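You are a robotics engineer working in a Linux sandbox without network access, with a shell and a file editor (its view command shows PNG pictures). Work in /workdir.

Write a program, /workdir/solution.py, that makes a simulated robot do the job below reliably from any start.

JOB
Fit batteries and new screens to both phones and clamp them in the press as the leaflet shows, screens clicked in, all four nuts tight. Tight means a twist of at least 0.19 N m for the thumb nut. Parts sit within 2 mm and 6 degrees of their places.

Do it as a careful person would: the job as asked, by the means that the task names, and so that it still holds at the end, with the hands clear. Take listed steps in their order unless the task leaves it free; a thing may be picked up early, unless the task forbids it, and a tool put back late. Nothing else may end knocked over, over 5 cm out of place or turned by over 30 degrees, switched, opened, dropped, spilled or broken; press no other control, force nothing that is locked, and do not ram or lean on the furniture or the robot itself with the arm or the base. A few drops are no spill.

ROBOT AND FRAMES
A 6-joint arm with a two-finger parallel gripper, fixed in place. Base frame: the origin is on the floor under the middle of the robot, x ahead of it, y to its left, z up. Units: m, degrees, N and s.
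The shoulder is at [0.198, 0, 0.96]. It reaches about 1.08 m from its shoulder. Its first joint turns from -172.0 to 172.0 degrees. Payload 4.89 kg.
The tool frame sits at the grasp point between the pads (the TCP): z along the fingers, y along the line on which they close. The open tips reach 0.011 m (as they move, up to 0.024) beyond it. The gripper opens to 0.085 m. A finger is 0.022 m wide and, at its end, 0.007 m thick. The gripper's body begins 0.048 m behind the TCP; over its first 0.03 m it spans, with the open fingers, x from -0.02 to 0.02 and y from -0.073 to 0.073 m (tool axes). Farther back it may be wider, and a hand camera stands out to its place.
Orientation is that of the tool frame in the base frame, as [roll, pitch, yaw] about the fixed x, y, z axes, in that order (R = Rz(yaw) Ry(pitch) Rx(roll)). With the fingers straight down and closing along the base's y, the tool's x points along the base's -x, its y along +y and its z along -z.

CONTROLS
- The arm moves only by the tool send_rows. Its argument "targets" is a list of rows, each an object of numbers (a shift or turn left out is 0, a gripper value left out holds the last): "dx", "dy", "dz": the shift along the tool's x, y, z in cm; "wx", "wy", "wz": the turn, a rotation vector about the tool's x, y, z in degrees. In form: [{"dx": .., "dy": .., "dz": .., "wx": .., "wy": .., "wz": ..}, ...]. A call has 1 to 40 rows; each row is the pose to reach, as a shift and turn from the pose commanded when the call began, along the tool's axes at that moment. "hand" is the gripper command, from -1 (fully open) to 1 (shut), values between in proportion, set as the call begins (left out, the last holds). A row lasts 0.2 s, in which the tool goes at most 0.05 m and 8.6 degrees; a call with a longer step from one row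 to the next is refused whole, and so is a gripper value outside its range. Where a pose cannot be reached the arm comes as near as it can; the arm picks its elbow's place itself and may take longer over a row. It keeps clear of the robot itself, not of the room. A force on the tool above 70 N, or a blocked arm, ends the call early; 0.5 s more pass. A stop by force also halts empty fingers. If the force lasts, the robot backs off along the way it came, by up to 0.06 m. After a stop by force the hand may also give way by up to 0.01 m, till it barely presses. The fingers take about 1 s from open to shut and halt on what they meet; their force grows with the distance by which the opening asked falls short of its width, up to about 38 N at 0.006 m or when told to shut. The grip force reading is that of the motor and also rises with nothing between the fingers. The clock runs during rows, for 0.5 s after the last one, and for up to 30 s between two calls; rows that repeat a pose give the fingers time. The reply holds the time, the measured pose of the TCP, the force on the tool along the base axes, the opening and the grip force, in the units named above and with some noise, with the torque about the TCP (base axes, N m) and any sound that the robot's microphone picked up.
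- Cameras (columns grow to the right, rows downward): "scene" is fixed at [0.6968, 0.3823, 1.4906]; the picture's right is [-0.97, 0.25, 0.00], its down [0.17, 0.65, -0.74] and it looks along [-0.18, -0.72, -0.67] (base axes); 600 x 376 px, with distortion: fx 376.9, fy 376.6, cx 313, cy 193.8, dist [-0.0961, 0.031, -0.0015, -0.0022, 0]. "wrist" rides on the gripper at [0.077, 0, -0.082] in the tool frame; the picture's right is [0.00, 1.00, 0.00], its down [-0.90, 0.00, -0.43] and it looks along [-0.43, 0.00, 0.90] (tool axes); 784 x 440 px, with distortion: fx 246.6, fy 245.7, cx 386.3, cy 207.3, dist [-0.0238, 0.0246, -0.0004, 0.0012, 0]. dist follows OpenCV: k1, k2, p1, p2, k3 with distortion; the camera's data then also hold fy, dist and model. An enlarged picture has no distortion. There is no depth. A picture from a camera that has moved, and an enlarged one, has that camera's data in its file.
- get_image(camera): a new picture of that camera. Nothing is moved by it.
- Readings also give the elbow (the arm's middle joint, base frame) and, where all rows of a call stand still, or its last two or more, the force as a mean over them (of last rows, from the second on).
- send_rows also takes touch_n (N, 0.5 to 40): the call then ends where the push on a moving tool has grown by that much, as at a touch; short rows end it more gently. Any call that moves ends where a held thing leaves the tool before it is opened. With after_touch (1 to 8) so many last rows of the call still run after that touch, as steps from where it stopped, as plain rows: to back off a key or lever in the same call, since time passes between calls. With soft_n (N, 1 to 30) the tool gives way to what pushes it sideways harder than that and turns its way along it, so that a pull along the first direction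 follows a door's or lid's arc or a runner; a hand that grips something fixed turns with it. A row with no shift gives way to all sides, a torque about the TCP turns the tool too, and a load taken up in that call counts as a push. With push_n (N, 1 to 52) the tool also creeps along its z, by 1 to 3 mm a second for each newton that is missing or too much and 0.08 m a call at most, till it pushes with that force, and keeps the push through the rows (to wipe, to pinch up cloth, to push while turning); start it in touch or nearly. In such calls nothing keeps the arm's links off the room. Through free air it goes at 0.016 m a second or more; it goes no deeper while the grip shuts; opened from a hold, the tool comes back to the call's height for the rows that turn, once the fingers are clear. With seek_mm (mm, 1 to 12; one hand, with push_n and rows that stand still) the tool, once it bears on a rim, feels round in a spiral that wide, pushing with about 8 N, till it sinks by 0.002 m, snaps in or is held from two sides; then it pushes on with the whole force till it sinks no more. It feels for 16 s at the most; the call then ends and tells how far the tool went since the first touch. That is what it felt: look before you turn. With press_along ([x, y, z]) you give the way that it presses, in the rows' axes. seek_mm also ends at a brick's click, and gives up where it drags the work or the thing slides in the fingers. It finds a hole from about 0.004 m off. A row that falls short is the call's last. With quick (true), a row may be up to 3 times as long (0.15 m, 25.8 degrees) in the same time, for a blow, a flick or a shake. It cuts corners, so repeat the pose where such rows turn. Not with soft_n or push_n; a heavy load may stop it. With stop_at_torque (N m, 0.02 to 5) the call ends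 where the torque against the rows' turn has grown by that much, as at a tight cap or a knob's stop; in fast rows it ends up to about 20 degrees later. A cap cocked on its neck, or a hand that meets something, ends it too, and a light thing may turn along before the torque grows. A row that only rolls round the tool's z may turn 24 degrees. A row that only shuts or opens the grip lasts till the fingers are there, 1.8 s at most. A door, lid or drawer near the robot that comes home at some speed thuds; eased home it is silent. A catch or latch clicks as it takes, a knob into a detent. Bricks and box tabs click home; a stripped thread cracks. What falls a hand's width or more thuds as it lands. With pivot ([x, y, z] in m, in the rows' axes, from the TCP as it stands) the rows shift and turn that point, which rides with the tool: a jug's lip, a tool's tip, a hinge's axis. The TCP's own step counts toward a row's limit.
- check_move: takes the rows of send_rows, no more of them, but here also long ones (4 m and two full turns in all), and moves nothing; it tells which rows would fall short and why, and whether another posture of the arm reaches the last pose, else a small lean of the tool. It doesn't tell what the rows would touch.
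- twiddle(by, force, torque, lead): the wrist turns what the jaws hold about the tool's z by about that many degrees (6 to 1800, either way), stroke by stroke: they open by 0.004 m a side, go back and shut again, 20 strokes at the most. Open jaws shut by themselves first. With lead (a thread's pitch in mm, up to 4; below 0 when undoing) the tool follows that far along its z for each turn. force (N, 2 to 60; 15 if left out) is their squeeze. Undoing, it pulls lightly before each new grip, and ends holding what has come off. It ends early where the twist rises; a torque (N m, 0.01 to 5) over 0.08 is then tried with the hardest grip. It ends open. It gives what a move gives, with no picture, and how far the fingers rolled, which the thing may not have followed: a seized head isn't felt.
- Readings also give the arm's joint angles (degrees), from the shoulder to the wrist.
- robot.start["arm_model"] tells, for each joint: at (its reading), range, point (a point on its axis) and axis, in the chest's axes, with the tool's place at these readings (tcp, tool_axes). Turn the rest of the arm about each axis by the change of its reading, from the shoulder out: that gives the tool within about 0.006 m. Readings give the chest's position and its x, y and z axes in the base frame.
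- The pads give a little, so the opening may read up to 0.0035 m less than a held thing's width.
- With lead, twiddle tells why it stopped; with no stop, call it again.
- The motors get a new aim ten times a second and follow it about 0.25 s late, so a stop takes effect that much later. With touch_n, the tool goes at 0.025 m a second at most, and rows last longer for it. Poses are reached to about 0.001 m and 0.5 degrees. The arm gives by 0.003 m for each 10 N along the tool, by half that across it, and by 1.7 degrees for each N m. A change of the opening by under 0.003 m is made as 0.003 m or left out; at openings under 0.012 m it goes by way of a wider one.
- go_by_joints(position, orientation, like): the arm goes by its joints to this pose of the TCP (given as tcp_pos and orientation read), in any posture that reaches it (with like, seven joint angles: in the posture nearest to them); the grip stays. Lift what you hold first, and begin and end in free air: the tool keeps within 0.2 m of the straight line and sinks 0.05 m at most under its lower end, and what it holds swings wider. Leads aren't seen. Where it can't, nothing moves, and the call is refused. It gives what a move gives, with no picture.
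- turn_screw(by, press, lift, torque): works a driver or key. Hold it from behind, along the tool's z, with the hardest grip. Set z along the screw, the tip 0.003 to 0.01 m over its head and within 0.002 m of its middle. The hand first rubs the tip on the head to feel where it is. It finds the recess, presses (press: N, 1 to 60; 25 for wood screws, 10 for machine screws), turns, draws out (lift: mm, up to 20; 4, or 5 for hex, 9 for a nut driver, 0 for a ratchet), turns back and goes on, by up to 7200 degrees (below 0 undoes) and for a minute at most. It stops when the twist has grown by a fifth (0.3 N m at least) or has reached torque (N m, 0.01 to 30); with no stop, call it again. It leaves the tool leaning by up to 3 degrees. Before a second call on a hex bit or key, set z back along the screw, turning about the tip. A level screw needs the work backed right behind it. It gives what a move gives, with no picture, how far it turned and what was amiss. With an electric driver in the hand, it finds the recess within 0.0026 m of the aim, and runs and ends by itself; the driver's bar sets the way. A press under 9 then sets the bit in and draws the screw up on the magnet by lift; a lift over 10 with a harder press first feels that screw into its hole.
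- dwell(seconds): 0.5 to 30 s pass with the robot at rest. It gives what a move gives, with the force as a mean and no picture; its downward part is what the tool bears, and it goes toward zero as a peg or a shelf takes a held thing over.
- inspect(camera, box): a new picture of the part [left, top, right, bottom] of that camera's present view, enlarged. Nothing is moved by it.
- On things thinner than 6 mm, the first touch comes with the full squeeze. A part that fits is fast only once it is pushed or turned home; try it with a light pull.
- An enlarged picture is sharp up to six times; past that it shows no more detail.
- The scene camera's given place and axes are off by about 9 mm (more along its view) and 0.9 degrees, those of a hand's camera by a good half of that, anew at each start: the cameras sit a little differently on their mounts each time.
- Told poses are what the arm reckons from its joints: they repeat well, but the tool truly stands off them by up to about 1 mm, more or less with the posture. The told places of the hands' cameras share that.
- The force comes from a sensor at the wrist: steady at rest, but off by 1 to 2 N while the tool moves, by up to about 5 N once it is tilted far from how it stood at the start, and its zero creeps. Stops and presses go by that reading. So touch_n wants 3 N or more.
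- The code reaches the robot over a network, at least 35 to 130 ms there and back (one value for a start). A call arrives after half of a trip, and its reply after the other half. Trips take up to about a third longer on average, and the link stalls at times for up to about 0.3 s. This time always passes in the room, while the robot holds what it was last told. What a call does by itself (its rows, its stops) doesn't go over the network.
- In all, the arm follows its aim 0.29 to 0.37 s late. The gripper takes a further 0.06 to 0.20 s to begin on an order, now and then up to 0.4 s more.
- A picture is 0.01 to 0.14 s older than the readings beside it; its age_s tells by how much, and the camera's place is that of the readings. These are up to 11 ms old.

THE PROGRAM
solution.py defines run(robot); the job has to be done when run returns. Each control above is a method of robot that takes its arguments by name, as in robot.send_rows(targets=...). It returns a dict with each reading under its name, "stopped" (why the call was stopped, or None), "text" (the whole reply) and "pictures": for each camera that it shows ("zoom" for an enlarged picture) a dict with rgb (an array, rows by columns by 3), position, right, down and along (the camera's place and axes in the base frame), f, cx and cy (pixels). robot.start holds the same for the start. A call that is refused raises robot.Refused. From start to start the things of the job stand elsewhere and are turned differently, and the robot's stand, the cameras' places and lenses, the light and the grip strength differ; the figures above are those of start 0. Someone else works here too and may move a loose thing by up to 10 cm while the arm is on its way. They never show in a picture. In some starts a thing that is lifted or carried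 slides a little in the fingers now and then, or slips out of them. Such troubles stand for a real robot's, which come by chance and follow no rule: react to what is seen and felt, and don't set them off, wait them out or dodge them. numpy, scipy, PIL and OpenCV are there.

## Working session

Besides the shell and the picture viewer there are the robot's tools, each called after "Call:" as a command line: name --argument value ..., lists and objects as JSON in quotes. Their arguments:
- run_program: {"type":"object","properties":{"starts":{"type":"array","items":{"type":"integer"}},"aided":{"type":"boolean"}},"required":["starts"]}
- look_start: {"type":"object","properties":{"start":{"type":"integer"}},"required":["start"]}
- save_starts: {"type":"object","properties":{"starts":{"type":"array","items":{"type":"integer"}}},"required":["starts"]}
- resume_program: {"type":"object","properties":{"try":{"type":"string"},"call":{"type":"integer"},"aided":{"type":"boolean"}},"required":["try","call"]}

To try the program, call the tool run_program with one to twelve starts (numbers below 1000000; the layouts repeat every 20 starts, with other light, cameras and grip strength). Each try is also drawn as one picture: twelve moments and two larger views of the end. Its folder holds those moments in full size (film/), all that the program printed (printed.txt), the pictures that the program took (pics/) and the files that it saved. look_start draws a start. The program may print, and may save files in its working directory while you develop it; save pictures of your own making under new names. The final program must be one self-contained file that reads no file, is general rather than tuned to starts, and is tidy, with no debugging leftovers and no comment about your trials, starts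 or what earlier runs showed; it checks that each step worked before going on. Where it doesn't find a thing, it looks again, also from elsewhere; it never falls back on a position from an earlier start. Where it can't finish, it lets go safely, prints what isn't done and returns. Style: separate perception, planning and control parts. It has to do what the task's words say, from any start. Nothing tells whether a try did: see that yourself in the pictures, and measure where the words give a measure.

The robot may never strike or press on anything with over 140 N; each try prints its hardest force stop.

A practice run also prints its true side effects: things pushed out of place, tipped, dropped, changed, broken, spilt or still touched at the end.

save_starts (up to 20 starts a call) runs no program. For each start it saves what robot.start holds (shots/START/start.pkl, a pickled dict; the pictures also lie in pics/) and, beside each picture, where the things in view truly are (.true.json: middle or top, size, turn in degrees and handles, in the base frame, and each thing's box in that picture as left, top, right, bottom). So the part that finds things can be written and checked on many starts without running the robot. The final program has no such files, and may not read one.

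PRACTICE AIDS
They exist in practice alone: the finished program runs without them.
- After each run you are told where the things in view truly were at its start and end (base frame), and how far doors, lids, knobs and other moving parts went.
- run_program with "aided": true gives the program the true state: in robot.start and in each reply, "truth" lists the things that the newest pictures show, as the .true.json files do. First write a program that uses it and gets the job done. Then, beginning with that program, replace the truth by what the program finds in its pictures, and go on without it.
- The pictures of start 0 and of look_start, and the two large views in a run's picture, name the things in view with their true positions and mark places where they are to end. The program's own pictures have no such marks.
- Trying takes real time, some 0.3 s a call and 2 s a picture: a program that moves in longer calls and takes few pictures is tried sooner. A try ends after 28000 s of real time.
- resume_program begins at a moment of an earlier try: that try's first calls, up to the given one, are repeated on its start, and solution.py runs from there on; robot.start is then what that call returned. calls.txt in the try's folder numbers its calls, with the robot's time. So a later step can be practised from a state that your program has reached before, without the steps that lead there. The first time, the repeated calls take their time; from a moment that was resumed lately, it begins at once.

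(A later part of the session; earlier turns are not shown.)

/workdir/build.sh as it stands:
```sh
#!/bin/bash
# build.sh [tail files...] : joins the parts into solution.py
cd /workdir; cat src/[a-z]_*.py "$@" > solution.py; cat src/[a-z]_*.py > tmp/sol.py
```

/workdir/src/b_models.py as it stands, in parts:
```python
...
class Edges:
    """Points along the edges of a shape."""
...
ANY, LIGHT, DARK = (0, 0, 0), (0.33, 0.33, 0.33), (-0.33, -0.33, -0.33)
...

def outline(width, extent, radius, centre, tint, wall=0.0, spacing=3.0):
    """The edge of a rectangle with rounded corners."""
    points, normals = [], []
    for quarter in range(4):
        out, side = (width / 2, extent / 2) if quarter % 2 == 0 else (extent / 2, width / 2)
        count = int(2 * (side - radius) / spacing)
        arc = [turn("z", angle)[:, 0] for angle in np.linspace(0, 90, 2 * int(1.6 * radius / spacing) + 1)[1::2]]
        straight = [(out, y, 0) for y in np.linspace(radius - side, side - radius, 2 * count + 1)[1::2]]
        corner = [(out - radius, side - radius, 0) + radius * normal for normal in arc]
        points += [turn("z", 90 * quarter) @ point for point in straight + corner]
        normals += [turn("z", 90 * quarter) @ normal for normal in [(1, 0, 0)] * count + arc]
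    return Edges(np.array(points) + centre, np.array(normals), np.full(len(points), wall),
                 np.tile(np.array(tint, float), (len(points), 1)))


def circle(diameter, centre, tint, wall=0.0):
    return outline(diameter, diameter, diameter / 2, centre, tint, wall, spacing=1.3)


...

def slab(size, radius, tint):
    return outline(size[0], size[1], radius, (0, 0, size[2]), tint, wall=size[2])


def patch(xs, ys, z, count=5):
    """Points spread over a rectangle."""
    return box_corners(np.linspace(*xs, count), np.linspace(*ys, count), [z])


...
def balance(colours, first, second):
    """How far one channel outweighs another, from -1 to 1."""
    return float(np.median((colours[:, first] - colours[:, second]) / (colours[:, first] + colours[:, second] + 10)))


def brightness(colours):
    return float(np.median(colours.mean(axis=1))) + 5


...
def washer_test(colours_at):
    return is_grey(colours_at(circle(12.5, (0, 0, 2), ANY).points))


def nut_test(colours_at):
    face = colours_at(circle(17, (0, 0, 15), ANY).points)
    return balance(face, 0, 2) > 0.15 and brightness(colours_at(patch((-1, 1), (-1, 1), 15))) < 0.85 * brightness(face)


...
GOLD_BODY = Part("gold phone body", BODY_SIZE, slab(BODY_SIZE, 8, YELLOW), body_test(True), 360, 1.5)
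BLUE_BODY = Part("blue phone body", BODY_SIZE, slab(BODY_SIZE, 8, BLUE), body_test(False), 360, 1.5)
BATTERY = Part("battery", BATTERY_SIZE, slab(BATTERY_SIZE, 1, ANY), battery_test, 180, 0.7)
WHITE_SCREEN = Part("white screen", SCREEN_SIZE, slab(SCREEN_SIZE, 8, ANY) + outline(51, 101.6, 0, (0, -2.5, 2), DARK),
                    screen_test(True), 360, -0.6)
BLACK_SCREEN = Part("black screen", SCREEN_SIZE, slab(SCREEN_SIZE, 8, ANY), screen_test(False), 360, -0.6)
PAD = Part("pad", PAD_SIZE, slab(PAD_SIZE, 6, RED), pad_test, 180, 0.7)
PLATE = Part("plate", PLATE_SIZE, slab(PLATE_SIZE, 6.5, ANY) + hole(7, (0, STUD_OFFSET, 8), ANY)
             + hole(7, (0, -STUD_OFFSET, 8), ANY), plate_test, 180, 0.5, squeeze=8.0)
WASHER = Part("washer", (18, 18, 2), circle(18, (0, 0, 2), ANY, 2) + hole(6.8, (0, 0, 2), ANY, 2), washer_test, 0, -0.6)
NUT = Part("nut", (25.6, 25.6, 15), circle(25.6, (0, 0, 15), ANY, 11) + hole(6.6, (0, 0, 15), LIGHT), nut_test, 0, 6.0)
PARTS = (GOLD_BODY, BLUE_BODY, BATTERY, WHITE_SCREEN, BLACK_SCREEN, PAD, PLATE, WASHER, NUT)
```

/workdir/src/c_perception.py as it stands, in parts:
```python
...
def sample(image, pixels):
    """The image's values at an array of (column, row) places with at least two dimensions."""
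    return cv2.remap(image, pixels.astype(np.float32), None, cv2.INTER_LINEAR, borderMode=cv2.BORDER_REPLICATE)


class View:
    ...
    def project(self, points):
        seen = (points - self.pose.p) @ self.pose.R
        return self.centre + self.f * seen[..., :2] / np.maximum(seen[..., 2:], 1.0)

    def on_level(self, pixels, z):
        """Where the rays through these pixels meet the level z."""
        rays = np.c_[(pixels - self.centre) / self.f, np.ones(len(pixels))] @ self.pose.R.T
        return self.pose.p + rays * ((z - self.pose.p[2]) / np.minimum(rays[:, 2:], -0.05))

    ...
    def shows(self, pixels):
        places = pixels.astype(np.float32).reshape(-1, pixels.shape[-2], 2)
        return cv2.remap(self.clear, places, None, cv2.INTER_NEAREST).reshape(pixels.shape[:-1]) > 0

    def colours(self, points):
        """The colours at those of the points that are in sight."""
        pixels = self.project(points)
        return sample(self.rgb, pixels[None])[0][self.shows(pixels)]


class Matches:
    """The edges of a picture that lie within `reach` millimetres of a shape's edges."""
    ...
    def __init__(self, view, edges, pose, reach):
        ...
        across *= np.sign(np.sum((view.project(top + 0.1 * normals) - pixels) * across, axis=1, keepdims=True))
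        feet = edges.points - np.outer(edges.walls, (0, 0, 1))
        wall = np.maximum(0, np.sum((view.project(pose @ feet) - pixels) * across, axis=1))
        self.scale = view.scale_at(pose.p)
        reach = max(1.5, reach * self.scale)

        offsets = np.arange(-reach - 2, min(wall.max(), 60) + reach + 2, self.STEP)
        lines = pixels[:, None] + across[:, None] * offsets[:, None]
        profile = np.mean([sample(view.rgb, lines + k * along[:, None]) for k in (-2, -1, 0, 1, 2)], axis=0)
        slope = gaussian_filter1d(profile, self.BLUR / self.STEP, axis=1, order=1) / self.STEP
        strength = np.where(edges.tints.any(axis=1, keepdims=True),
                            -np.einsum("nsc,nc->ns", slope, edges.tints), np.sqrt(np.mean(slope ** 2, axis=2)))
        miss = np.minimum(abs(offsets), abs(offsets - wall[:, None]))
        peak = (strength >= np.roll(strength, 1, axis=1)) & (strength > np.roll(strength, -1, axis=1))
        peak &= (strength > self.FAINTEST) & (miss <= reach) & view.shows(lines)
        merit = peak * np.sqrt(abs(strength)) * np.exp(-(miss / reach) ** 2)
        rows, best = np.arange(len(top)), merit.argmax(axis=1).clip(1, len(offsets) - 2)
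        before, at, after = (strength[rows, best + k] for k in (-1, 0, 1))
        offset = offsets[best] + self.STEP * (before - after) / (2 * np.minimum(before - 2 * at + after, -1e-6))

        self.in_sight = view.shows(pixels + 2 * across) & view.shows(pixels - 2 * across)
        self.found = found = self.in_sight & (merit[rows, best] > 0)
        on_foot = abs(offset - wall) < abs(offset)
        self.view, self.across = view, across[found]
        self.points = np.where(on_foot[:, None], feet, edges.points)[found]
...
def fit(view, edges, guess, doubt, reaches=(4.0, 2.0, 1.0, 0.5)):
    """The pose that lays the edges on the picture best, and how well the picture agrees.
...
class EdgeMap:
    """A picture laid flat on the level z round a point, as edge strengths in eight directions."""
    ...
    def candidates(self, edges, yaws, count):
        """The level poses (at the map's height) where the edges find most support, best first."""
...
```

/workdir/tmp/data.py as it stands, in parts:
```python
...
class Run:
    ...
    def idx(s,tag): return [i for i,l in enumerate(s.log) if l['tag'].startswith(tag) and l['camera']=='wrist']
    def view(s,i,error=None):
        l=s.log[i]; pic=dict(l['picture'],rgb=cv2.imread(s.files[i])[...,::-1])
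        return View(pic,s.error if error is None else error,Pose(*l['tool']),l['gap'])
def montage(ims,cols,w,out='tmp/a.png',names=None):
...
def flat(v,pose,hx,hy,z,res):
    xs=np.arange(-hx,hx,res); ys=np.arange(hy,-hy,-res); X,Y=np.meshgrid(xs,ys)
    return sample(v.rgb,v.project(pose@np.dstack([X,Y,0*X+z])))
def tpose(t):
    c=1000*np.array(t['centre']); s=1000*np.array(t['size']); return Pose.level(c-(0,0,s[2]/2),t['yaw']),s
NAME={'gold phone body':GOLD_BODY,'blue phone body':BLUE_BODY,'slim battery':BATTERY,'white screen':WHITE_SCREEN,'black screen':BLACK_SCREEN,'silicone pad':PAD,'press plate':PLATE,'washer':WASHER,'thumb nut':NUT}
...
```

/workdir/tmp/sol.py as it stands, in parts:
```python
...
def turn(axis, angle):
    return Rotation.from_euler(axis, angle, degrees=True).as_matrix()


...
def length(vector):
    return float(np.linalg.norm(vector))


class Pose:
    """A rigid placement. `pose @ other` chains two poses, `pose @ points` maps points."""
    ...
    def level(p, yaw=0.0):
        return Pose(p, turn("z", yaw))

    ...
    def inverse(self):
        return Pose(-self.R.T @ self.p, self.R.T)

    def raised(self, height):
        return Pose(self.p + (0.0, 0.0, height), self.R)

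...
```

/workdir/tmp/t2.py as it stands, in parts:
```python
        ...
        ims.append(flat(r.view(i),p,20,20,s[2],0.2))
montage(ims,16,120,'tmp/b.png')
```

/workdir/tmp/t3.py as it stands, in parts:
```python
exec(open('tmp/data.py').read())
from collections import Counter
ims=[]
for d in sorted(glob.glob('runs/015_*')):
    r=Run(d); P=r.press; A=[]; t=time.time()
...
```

View /workdir/tmp/a.png

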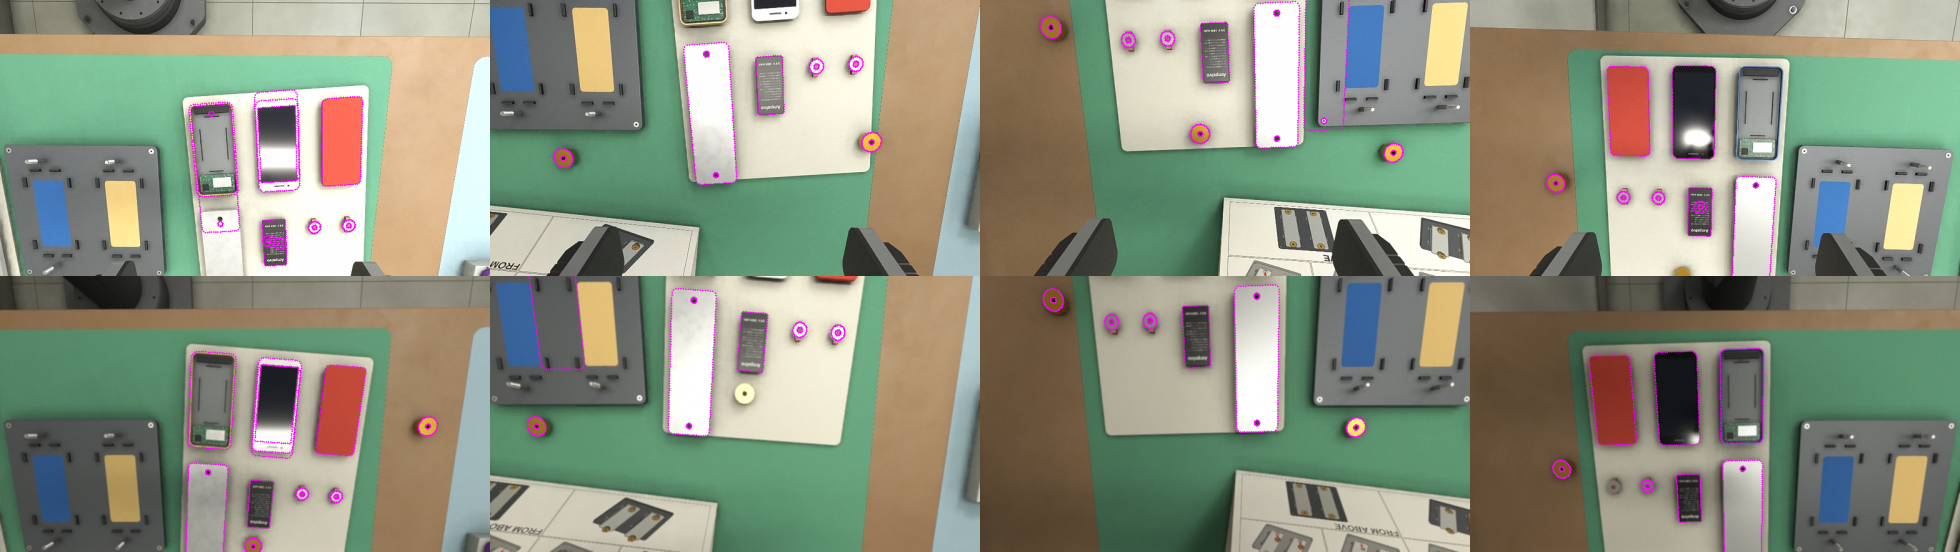

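```bash
cd /workdir; python3 - <<'E'
s=open('src/b_models.py').read()
a=s.index('def outline('); b=s.index('def slab(')
s=s[:a]+'''def edges_of(points, normals, tint, wall):
    return Edges(np.array(points, float), np.array(normals, float), np.full(len(points), wall),
                 np.tile(np.array(tint, float), (len(points), 1)))


def outline(width, extent, radius, centre, tint, wall=0.0):
    """The edge of a rectangle with rounded corners, with as many points on each side."""
    points, normals = [], []
    for quarter in range(4):
        out, side = (width / 2, extent / 2) if quarter % 2 == 0 else (extent / 2, width / 2)
        straight = [(out, y, 0) for y in np.linspace(radius - side, side - radius, 41)[1::2]]
        arc = [turn("z", angle)[:, 0] for angle in (22.5, 45, 67.5) if radius > 2]
        corner = [(out - radius, side - radius, 0) + radius * normal for normal in arc]
        points += [turn("z", 90 * quarter) @ point + centre for point in straight + corner]
        normals += [turn("z", 90 * quarter) @ normal for normal in [(1, 0, 0)] * len(straight) + arc]
    return edges_of(points, normals, tint, wall)


def ring(diameter, centre, count=24):
    return np.array([turn("z", 360 * k / count)[:, 0] for k in range(count)]) * diameter / 2 + centre


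def disc(diameter, height, tint, wall):
    return edges_of(ring(diameter, (0, 0, height), 42), ring(2, 0, 42), tint, wall)


def hole(diameter, centre, tint, wall=0.0):
    return edges_of(ring(diameter, centre), -ring(2, 0), tint, wall)


'''+s[b:]
s=s.replace("circle(12.5, (0, 0, 2), ANY).points","ring(12.5, (0, 0, 2))").replace("circle(17, (0, 0, 15), ANY).points","ring(17, (0, 0, 15))").replace("circle(18, (0, 0, 2), ANY, 2)","disc(18, 2, ANY, 2)").replace("circle(25.6, (0, 0, 15), ANY, 11)","disc(25.6, 15, ANY, 11)")
open('src/b_models.py','w').write(s)
s=open('src/c_perception.py').read()
s=s.replace('''        profile = np.mean([sample(view.rgb, lines + k * along[:, None]) for k in (-2, -1, 0, 1, 2)], axis=0)
        slope = gaussian_filter1d(profile, self.BLUR / self.STEP, axis=1, order=1) / self.STEP
''','''        profiles = [sample(view.rgb, lines + k * along[:, None]) for k in (-2, -1, 0, 1, 2)]
        slope = gaussian_filter1d(np.mean(profiles, axis=0), self.BLUR / self.STEP, axis=1, order=1) / self.STEP
        skew = gaussian_filter1d(np.tensordot([-0.2, -0.1, 0, 0.1, 0.2], profiles, 1), self.BLUR / self.STEP, axis=1)
''')
s=s.replace('''        peak &= (strength > self.FAINTEST) & (miss <= reach) & view.shows(lines)
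''','''        peak &= (strength > self.FAINTEST) & (miss <= reach) & view.shows(lines)
        peak &= np.linalg.norm(skew, axis=2) < 0.5 * np.linalg.norm(slope, axis=2)
''')
open('src/c_perception.py','w').write(s)
E
./build.sh; cat > tmp/feat.py <<'E'
exec(open('tmp/data.py').read())
from collections import defaultdict
F=defaultdict(list)
def feats(part,c):
    if part in (GOLD_BODY,BLUE_BODY):
        rim=c(outline(56.4,122.4,7.2,(0,0,7),ANY).points); fl=c(patch((-12,12),(-35,20),1)); b=c(np.r_[patch((-20,20),(34.5,37),4),patch((8,20),(36,43),4)])
        return [balance(rim,0,2),balance(rim,0,2)-balance(fl,0,2),balance(b,1,0),balance(b,1,0)-balance(fl,1,0)]
    if part in (WHITE_SCREEN,BLACK_SCREEN):
        d=c(patch((-20,20),(-45,40),2,7)); bz=c(np.r_[patch((12,22),(51,58),2),patch((-8,8),(50.5,52),2)]); sl=c(patch((-5,5),(54.8,55.2),2)); lo=c(patch((-18,18),(-59,-56),2))
        return [brightness(d),np.percentile(d.mean(1),25),brightness(bz)/brightness(d),brightness(sl)/brightness(bz),brightness(bz)]
    if part is BATTERY:
        o=[]
        for e in (-1,1):
            p=c(patch((-11,11),(25.5*e,28.5*e),4,12)); bl=c(patch((-13,13),(31.5*e,33*e),4)); o+=[(p.mean()+5)/brightness(bl)]
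        return o+[balance(bl,0,2),balance(bl,0,1),brightness(bl)]
    if part is PAD: return [balance(c(patch((-22,22),(-52,52),5)),0,1)]
    if part is PLATE: f=c(patch((-22,22),(-60,60),8)); return [balance(f,0,2),balance(f,0,1),brightness(f)]
    if part is WASHER:
        f=c(ring(12.5,(0,0,2))); h=c(patch((-1,1),(-1,1),2)); return [balance(f,0,2),balance(f,0,1),np.abs(np.diff(f.mean(1))).mean()/brightness(f),length(np.median(h,0)-np.median(f,0))/brightness(f)]
    f=c(ring(17,(0,0,15))); return [balance(f,0,2),balance(f,1,2),balance(f,0,1),brightness(c(patch((-1,1),(-1,1),15)))/brightness(f)]
for d in sorted(glob.glob('runs/015_*')+glob.glob('runs/014_*')):
    r=Run(d); P=r.press
    for i in r.idx('survey')+r.idx('top')+r.idx('pre'):
        v=r.view(i); l=r.log[i]
        for t in (l['truth'] if l['tag']=='survey' else [l['thing']]):
            if t['name'] not in NAME: continue
            part=NAME[t['name']]; p,s=tpose(t); p=p.raised(-0.5)
            if not v.shows(v.project(p@part.edges.points)).all(): continue
            if not part.symmetry: p=Pose.level(p.p,P.yaw)
            q,a=fit(v,part.edges,p,(5,5,3,2,2,5 if part.symmetry else .01))
            F[part.name,l['tag'][:3]].append([a]+feats(part,lambda x:v.colours(q@x)))
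for k in sorted(F):
    A=np.array(F[k]); print(k,len(A),'min',A.min(0),'p10',np.percentile(A[:,0],10).round(2),'max',A.max(0)[1:])
E
python3 tmp/feat.py
```

```text
('battery', 'pre') 23 min [ 1.    1.61  1.98 -0.03 -0.02 31.99] p10 1.0 max [ 2.62  2.57  0.09  0.03 63.36]
('battery', 'sur') 45 min [ 0.74  0.46  0.88 -0.03 -0.02 41.47] p10 0.93 max [  2.32   3.03   0.09   0.04 130.03]
('battery', 'top') 24 min [ 0.99  1.2   1.76 -0.03 -0.02 41.07] p10 1.0 max [ 2.27  2.7   0.08  0.03 85.97]
('black screen', 'pre') 12 min [ 0.92 25.   13.67  1.11  2.3  31.26] p10 0.97 max [43.91 28.37  1.34  2.65 50.24]
('black screen', 'sur') 10 min [ 0.82 26.29 20.51  0.44  1.64 15.3 ] p10 0.9 max [47.75 37.47  2.2   5.48 62.65]
('black screen', 'top') 12 min [ 0.93 22.2  14.15  0.77  2.85 17.23] p10 0.95 max [42.1  33.52  1.03  3.9  35.97]
('blue phone body', 'pre') 12 min [ 0.96 -0.42 -0.37  0.26  0.27] p10 0.96 max [-0.29 -0.34  0.34  0.3 ]
('blue phone body', 'sur') 10 min [ 0.98 -0.21 -0.2   0.08  0.07] p10 0.98 max [-0.14 -0.13  0.29  0.29]
('blue phone body', 'top') 12 min [ 1.   -0.38 -0.36  0.29  0.28] p10 1.0 max [-0.28 -0.32  0.43  0.39]
('gold phone body', 'pre') 12 min [0.96 0.21 0.22 0.28 0.28] p10 0.98 max [0.28 0.27 0.34 0.3 ]
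('gold phone body', 'sur') 8 min [0.97 0.14 0.14 0.12 0.11] p10 0.98 max [0.19 0.2  0.19 0.18]
('gold phone body', 'top') 12 min [0.99 0.21 0.23 0.26 0.26] p10 1.0 max [0.28 0.26 0.37 0.36]
('nut', 'pre') 26 min [0.94 0.56 0.48 0.11 0.17] p10 0.99 max [0.65 0.55 0.15 0.53]
('nut', 'sur') 34 min [0.11 0.1  0.1  0.   0.09] p10 0.77 max [0.64 0.54 0.15 1.01]
('nut', 'top') 29 min [0.88 0.26 0.25 0.01 0.07] p10 0.98 max [0.63 0.54 0.14 0.71]
('pad', 'pre') 22 min [0.97 0.42] p10 0.98 max [0.45]
('pad', 'sur') 15 min [0.97 0.39] p10 0.99 max [0.45]
('pad', 'top') 24 min [1.   0.42] p10 1.0 max [0.45]
('plate', 'pre') 24 min [  0.89  -0.03  -0.02 115.73] p10 0.9 max [  0.07   0.02 195.77]
('plate', 'sur') 28 min [  0.2   -0.03  -0.02 147.25] p10 0.93 max [  0.07   0.02 259.93]
('plate', 'top') 24 min [  0.94  -0.03  -0.02 140.07] p10 0.94 max [  0.07   0.02 230.13]
('washer', 'pre') 45 min [ 0.95 -0.01 -0.02  0.01  0.34] p10 0.95 max [0.1  0.02 0.03 0.78]
('washer', 'sur') 82 min [ 0.27 -0.03 -0.02  0.    0.18] p10 0.7 max [0.1  0.08 0.1  1.  ]
('washer', 'top') 48 min [ 0.45 -0.02 -0.02  0.    0.31] p10 0.97 max [0.08 0.03 0.03 0.86]
('white screen', 'pre') 12 min [  0.88  30.17  19.21   5.24   0.39 201.05] p10 0.95 max [ 48.54  34.68   7.45   0.54 259.82]
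('white screen', 'sur') 8 min [  0.88  32.29  25.52   2.34   0.34 197.99] p10 0.91 max [110.83  63.47   6.58   1.1  259.79]
('white screen', 'top') 12 min [  0.97  26.91  17.7    5.05   0.39 174.36] p10 0.98 max [ 47.1   36.06   7.54   0.44 259.59]
```

```bash
cd /workdir; cat > tmp/bad.py <<'E'
exec(open('tmp/data.py').read())
ims=[];names=[]
for d in sorted(glob.glob('runs/015_*')+glob.glob('runs/014_*')):
    r=Run(d); P=r.press
    for i in r.idx('survey')+r.idx('top')+r.idx('pre'):
        v=r.view(i); l=r.log[i]
        for t in (l['truth'] if l['tag']=='survey' else [l['thing']]):
            if t['name'] not in NAME: continue
            part=NAME[t['name']]; p,s=tpose(t); p=p.raised(-0.5)
            if not v.shows(v.project(p@part.edges.points)).all(): continue
            if not part.symmetry: p=Pose.level(p.p,P.yaw)
            q,a=fit(v,part.edges,p,(5,5,3,2,2,5 if part.symmetry else .01))
            if a<0.8:
                h=s[1]*0.7+6; im=flat(v,p,h,h,s[2],2*h/160).clip(0,255).astype(np.uint8).copy()
                m=Matches(v,part.edges,q,0.5); loc=p.inverse()@v.on_level(m.pixels,p.p[2]+s[2]) if len(m.pixels) else []
                for x in loc: cv2.circle(im,(int((x[0]+h)/2/h*160),int((h-x[1])/2/h*160)),0,(255,0,255),-1)
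                ims.append(im); names.append(f"{d[-2:]} {l['tag'][:3]} {a:.2f} z{(q.p-p.p)[2]:.0f}")
montage(ims,10,170,names=names)
E
python3 tmp/bad.py
```

```text
(no output)
```

View /workdir/tmp/a.png

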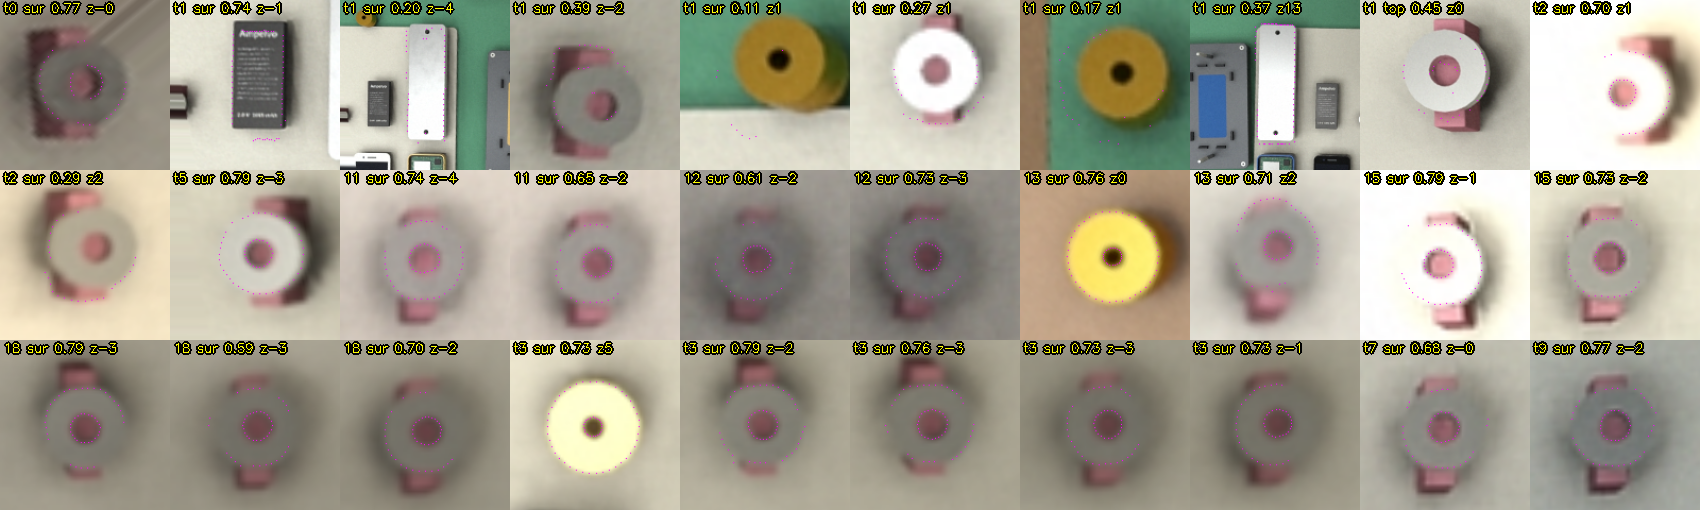

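```bash
cd /workdir; cat > tmp/leaf.py <<'E'
exec(open('tmp/data.py').read())
r=Run('runs/014_start2'); v=r.view(r.idx('leaf')[0]); P=r.press
px=np.array([(295,93),(1080,190),(256,697)])*784/1400
def model(x): 
    T=Pose.level((x[0],x[1],741),x[2])@Pose(R=turn('x',x[3])); return T,T@np.array([(x[4]/2,0,0),(-x[4]/2,0,0),(x[4]/2,x[5],0)])
c=P@(0,200,0)
s=least_squares(lambda x:(v.project(model(x)[1])-px).ravel(),[c[0],c[1],P.yaw,60,300,250]); x=s.x; print(x,s.cost,P.inverse()@model(x)[0].p)
E=outline(x[4],x[5],0,(0,x[5]/2,0),LIGHT)
for d in sorted(glob.glob('runs/015_*')+glob.glob('runs/014_*')):
    r=Run(d); v=r.view(r.idx('leaf')[0]); P=r.press; best=(0,)
    m=EdgeMap(v,P@(0,220,-13),260,2.0)
    low=edges_of([(t,0,0) for t in np.linspace(-x[4]/2,x[4]/2,40)]+[(k*x[4]/2,2,0) for k in (-1,1)]*5,[(0,-1,0)]*40+[(-1,0,0),(1,0,0)]*5,ANY,0)
    for c in m.candidates(low,P.yaw+np.arange(-40,40,1.5),6):
        q,a=fit(v,E,c@Pose(R=turn('x',x[3])),(20,20,20,3,3,5),(20,10,5,2,1))
        if a>best[0]: best=(a,q)
    q=P.inverse()@best[1]; print(d,round(best[0],2),q.p.round(),round(q.yaw),round(q.tilt))
E
python3 tmp/leaf.py
```

```text
[ 606.14 -539.12 -141.86   59.43  425.61  306.98] 3.187279868904388e-18 [ -6.51 217.17 -12.08]
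runs/014_start0 0.91 [ 49. 210. -14.] 2 60
runs/014_start1 0.76 [ 53. 209. -15.] 2 60
runs/014_start2 0.81 [ -7. 217. -12.] -8 60
runs/014_start5 0.83 [ 14. 174. -12.] 3 60
runs/015_start11 0.82 [ 88. 217. -15.] -4 60
runs/015_start12 0.8 [ 11. 236. -13.] 0 60
runs/015_start13 0.7 [-44. 192. -12.] -1 58
runs/015_start15 0.76 [ 30. 225. -13.] -6 60
runs/015_start18 1.0 [-125.  166.  -16.] -1 60
runs/015_start3 0.81 [  4. 220. -12.] -7 60
runs/015_start7 0.86 [112. 196. -15.] 2 60
runs/015_start9 0.81 [ 84. 224. -14.] -7 60
```

```bash
cd /workdir; cat > tmp/leaf2.py <<'E'
exec(open('tmp/data.py').read())
ims=[];L=[]
E=outline(420,297,0,(0,148.5,0),LIGHT)
for d in sorted(glob.glob('runs/015_*')+glob.glob('runs/014_*')):
    r=Run(d); v=r.view(r.idx('leaf')[0]); P=r.press; best=(0,)
    m=EdgeMap(v,P@(0,220,-13),260,2.0)
    low=edges_of([(t,0,0) for t in np.linspace(-210,210,40)]+[(k*210,2,0) for k in (-1,1)]*5,[(0,-1,0)]*40+[(-1,0,0),(1,0,0)]*5,ANY,0)
    for c in m.candidates(low,P.yaw+np.arange(-40,40,1.5),6):
        q,a=fit(v,E,c@Pose(R=turn('x',60)),(20,20,20,3,3,5),(20,10,5,2,1))
        if a>best[0]: best=(a,q)
    L.append(flat(v,best[1]@Pose((0,148,0)),215,152,0,0.7))
    if '015' in d and len(ims)<4:
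        w=r.view(r.idx('wide')[0]); im=flat(w,P,900,500,-14,2).astype(np.uint8).copy()
        for x in range(-800,900,100): cv2.line(im,((x+900)//2,0),((x+900)//2,500),(255,255,0),1 if x else 2)
        ims.append(im)
montage(ims,2,800); montage(L[:8],4,480,'tmp/b.png')
E
python3 tmp/leaf2.py
```

```text
(no output)
```

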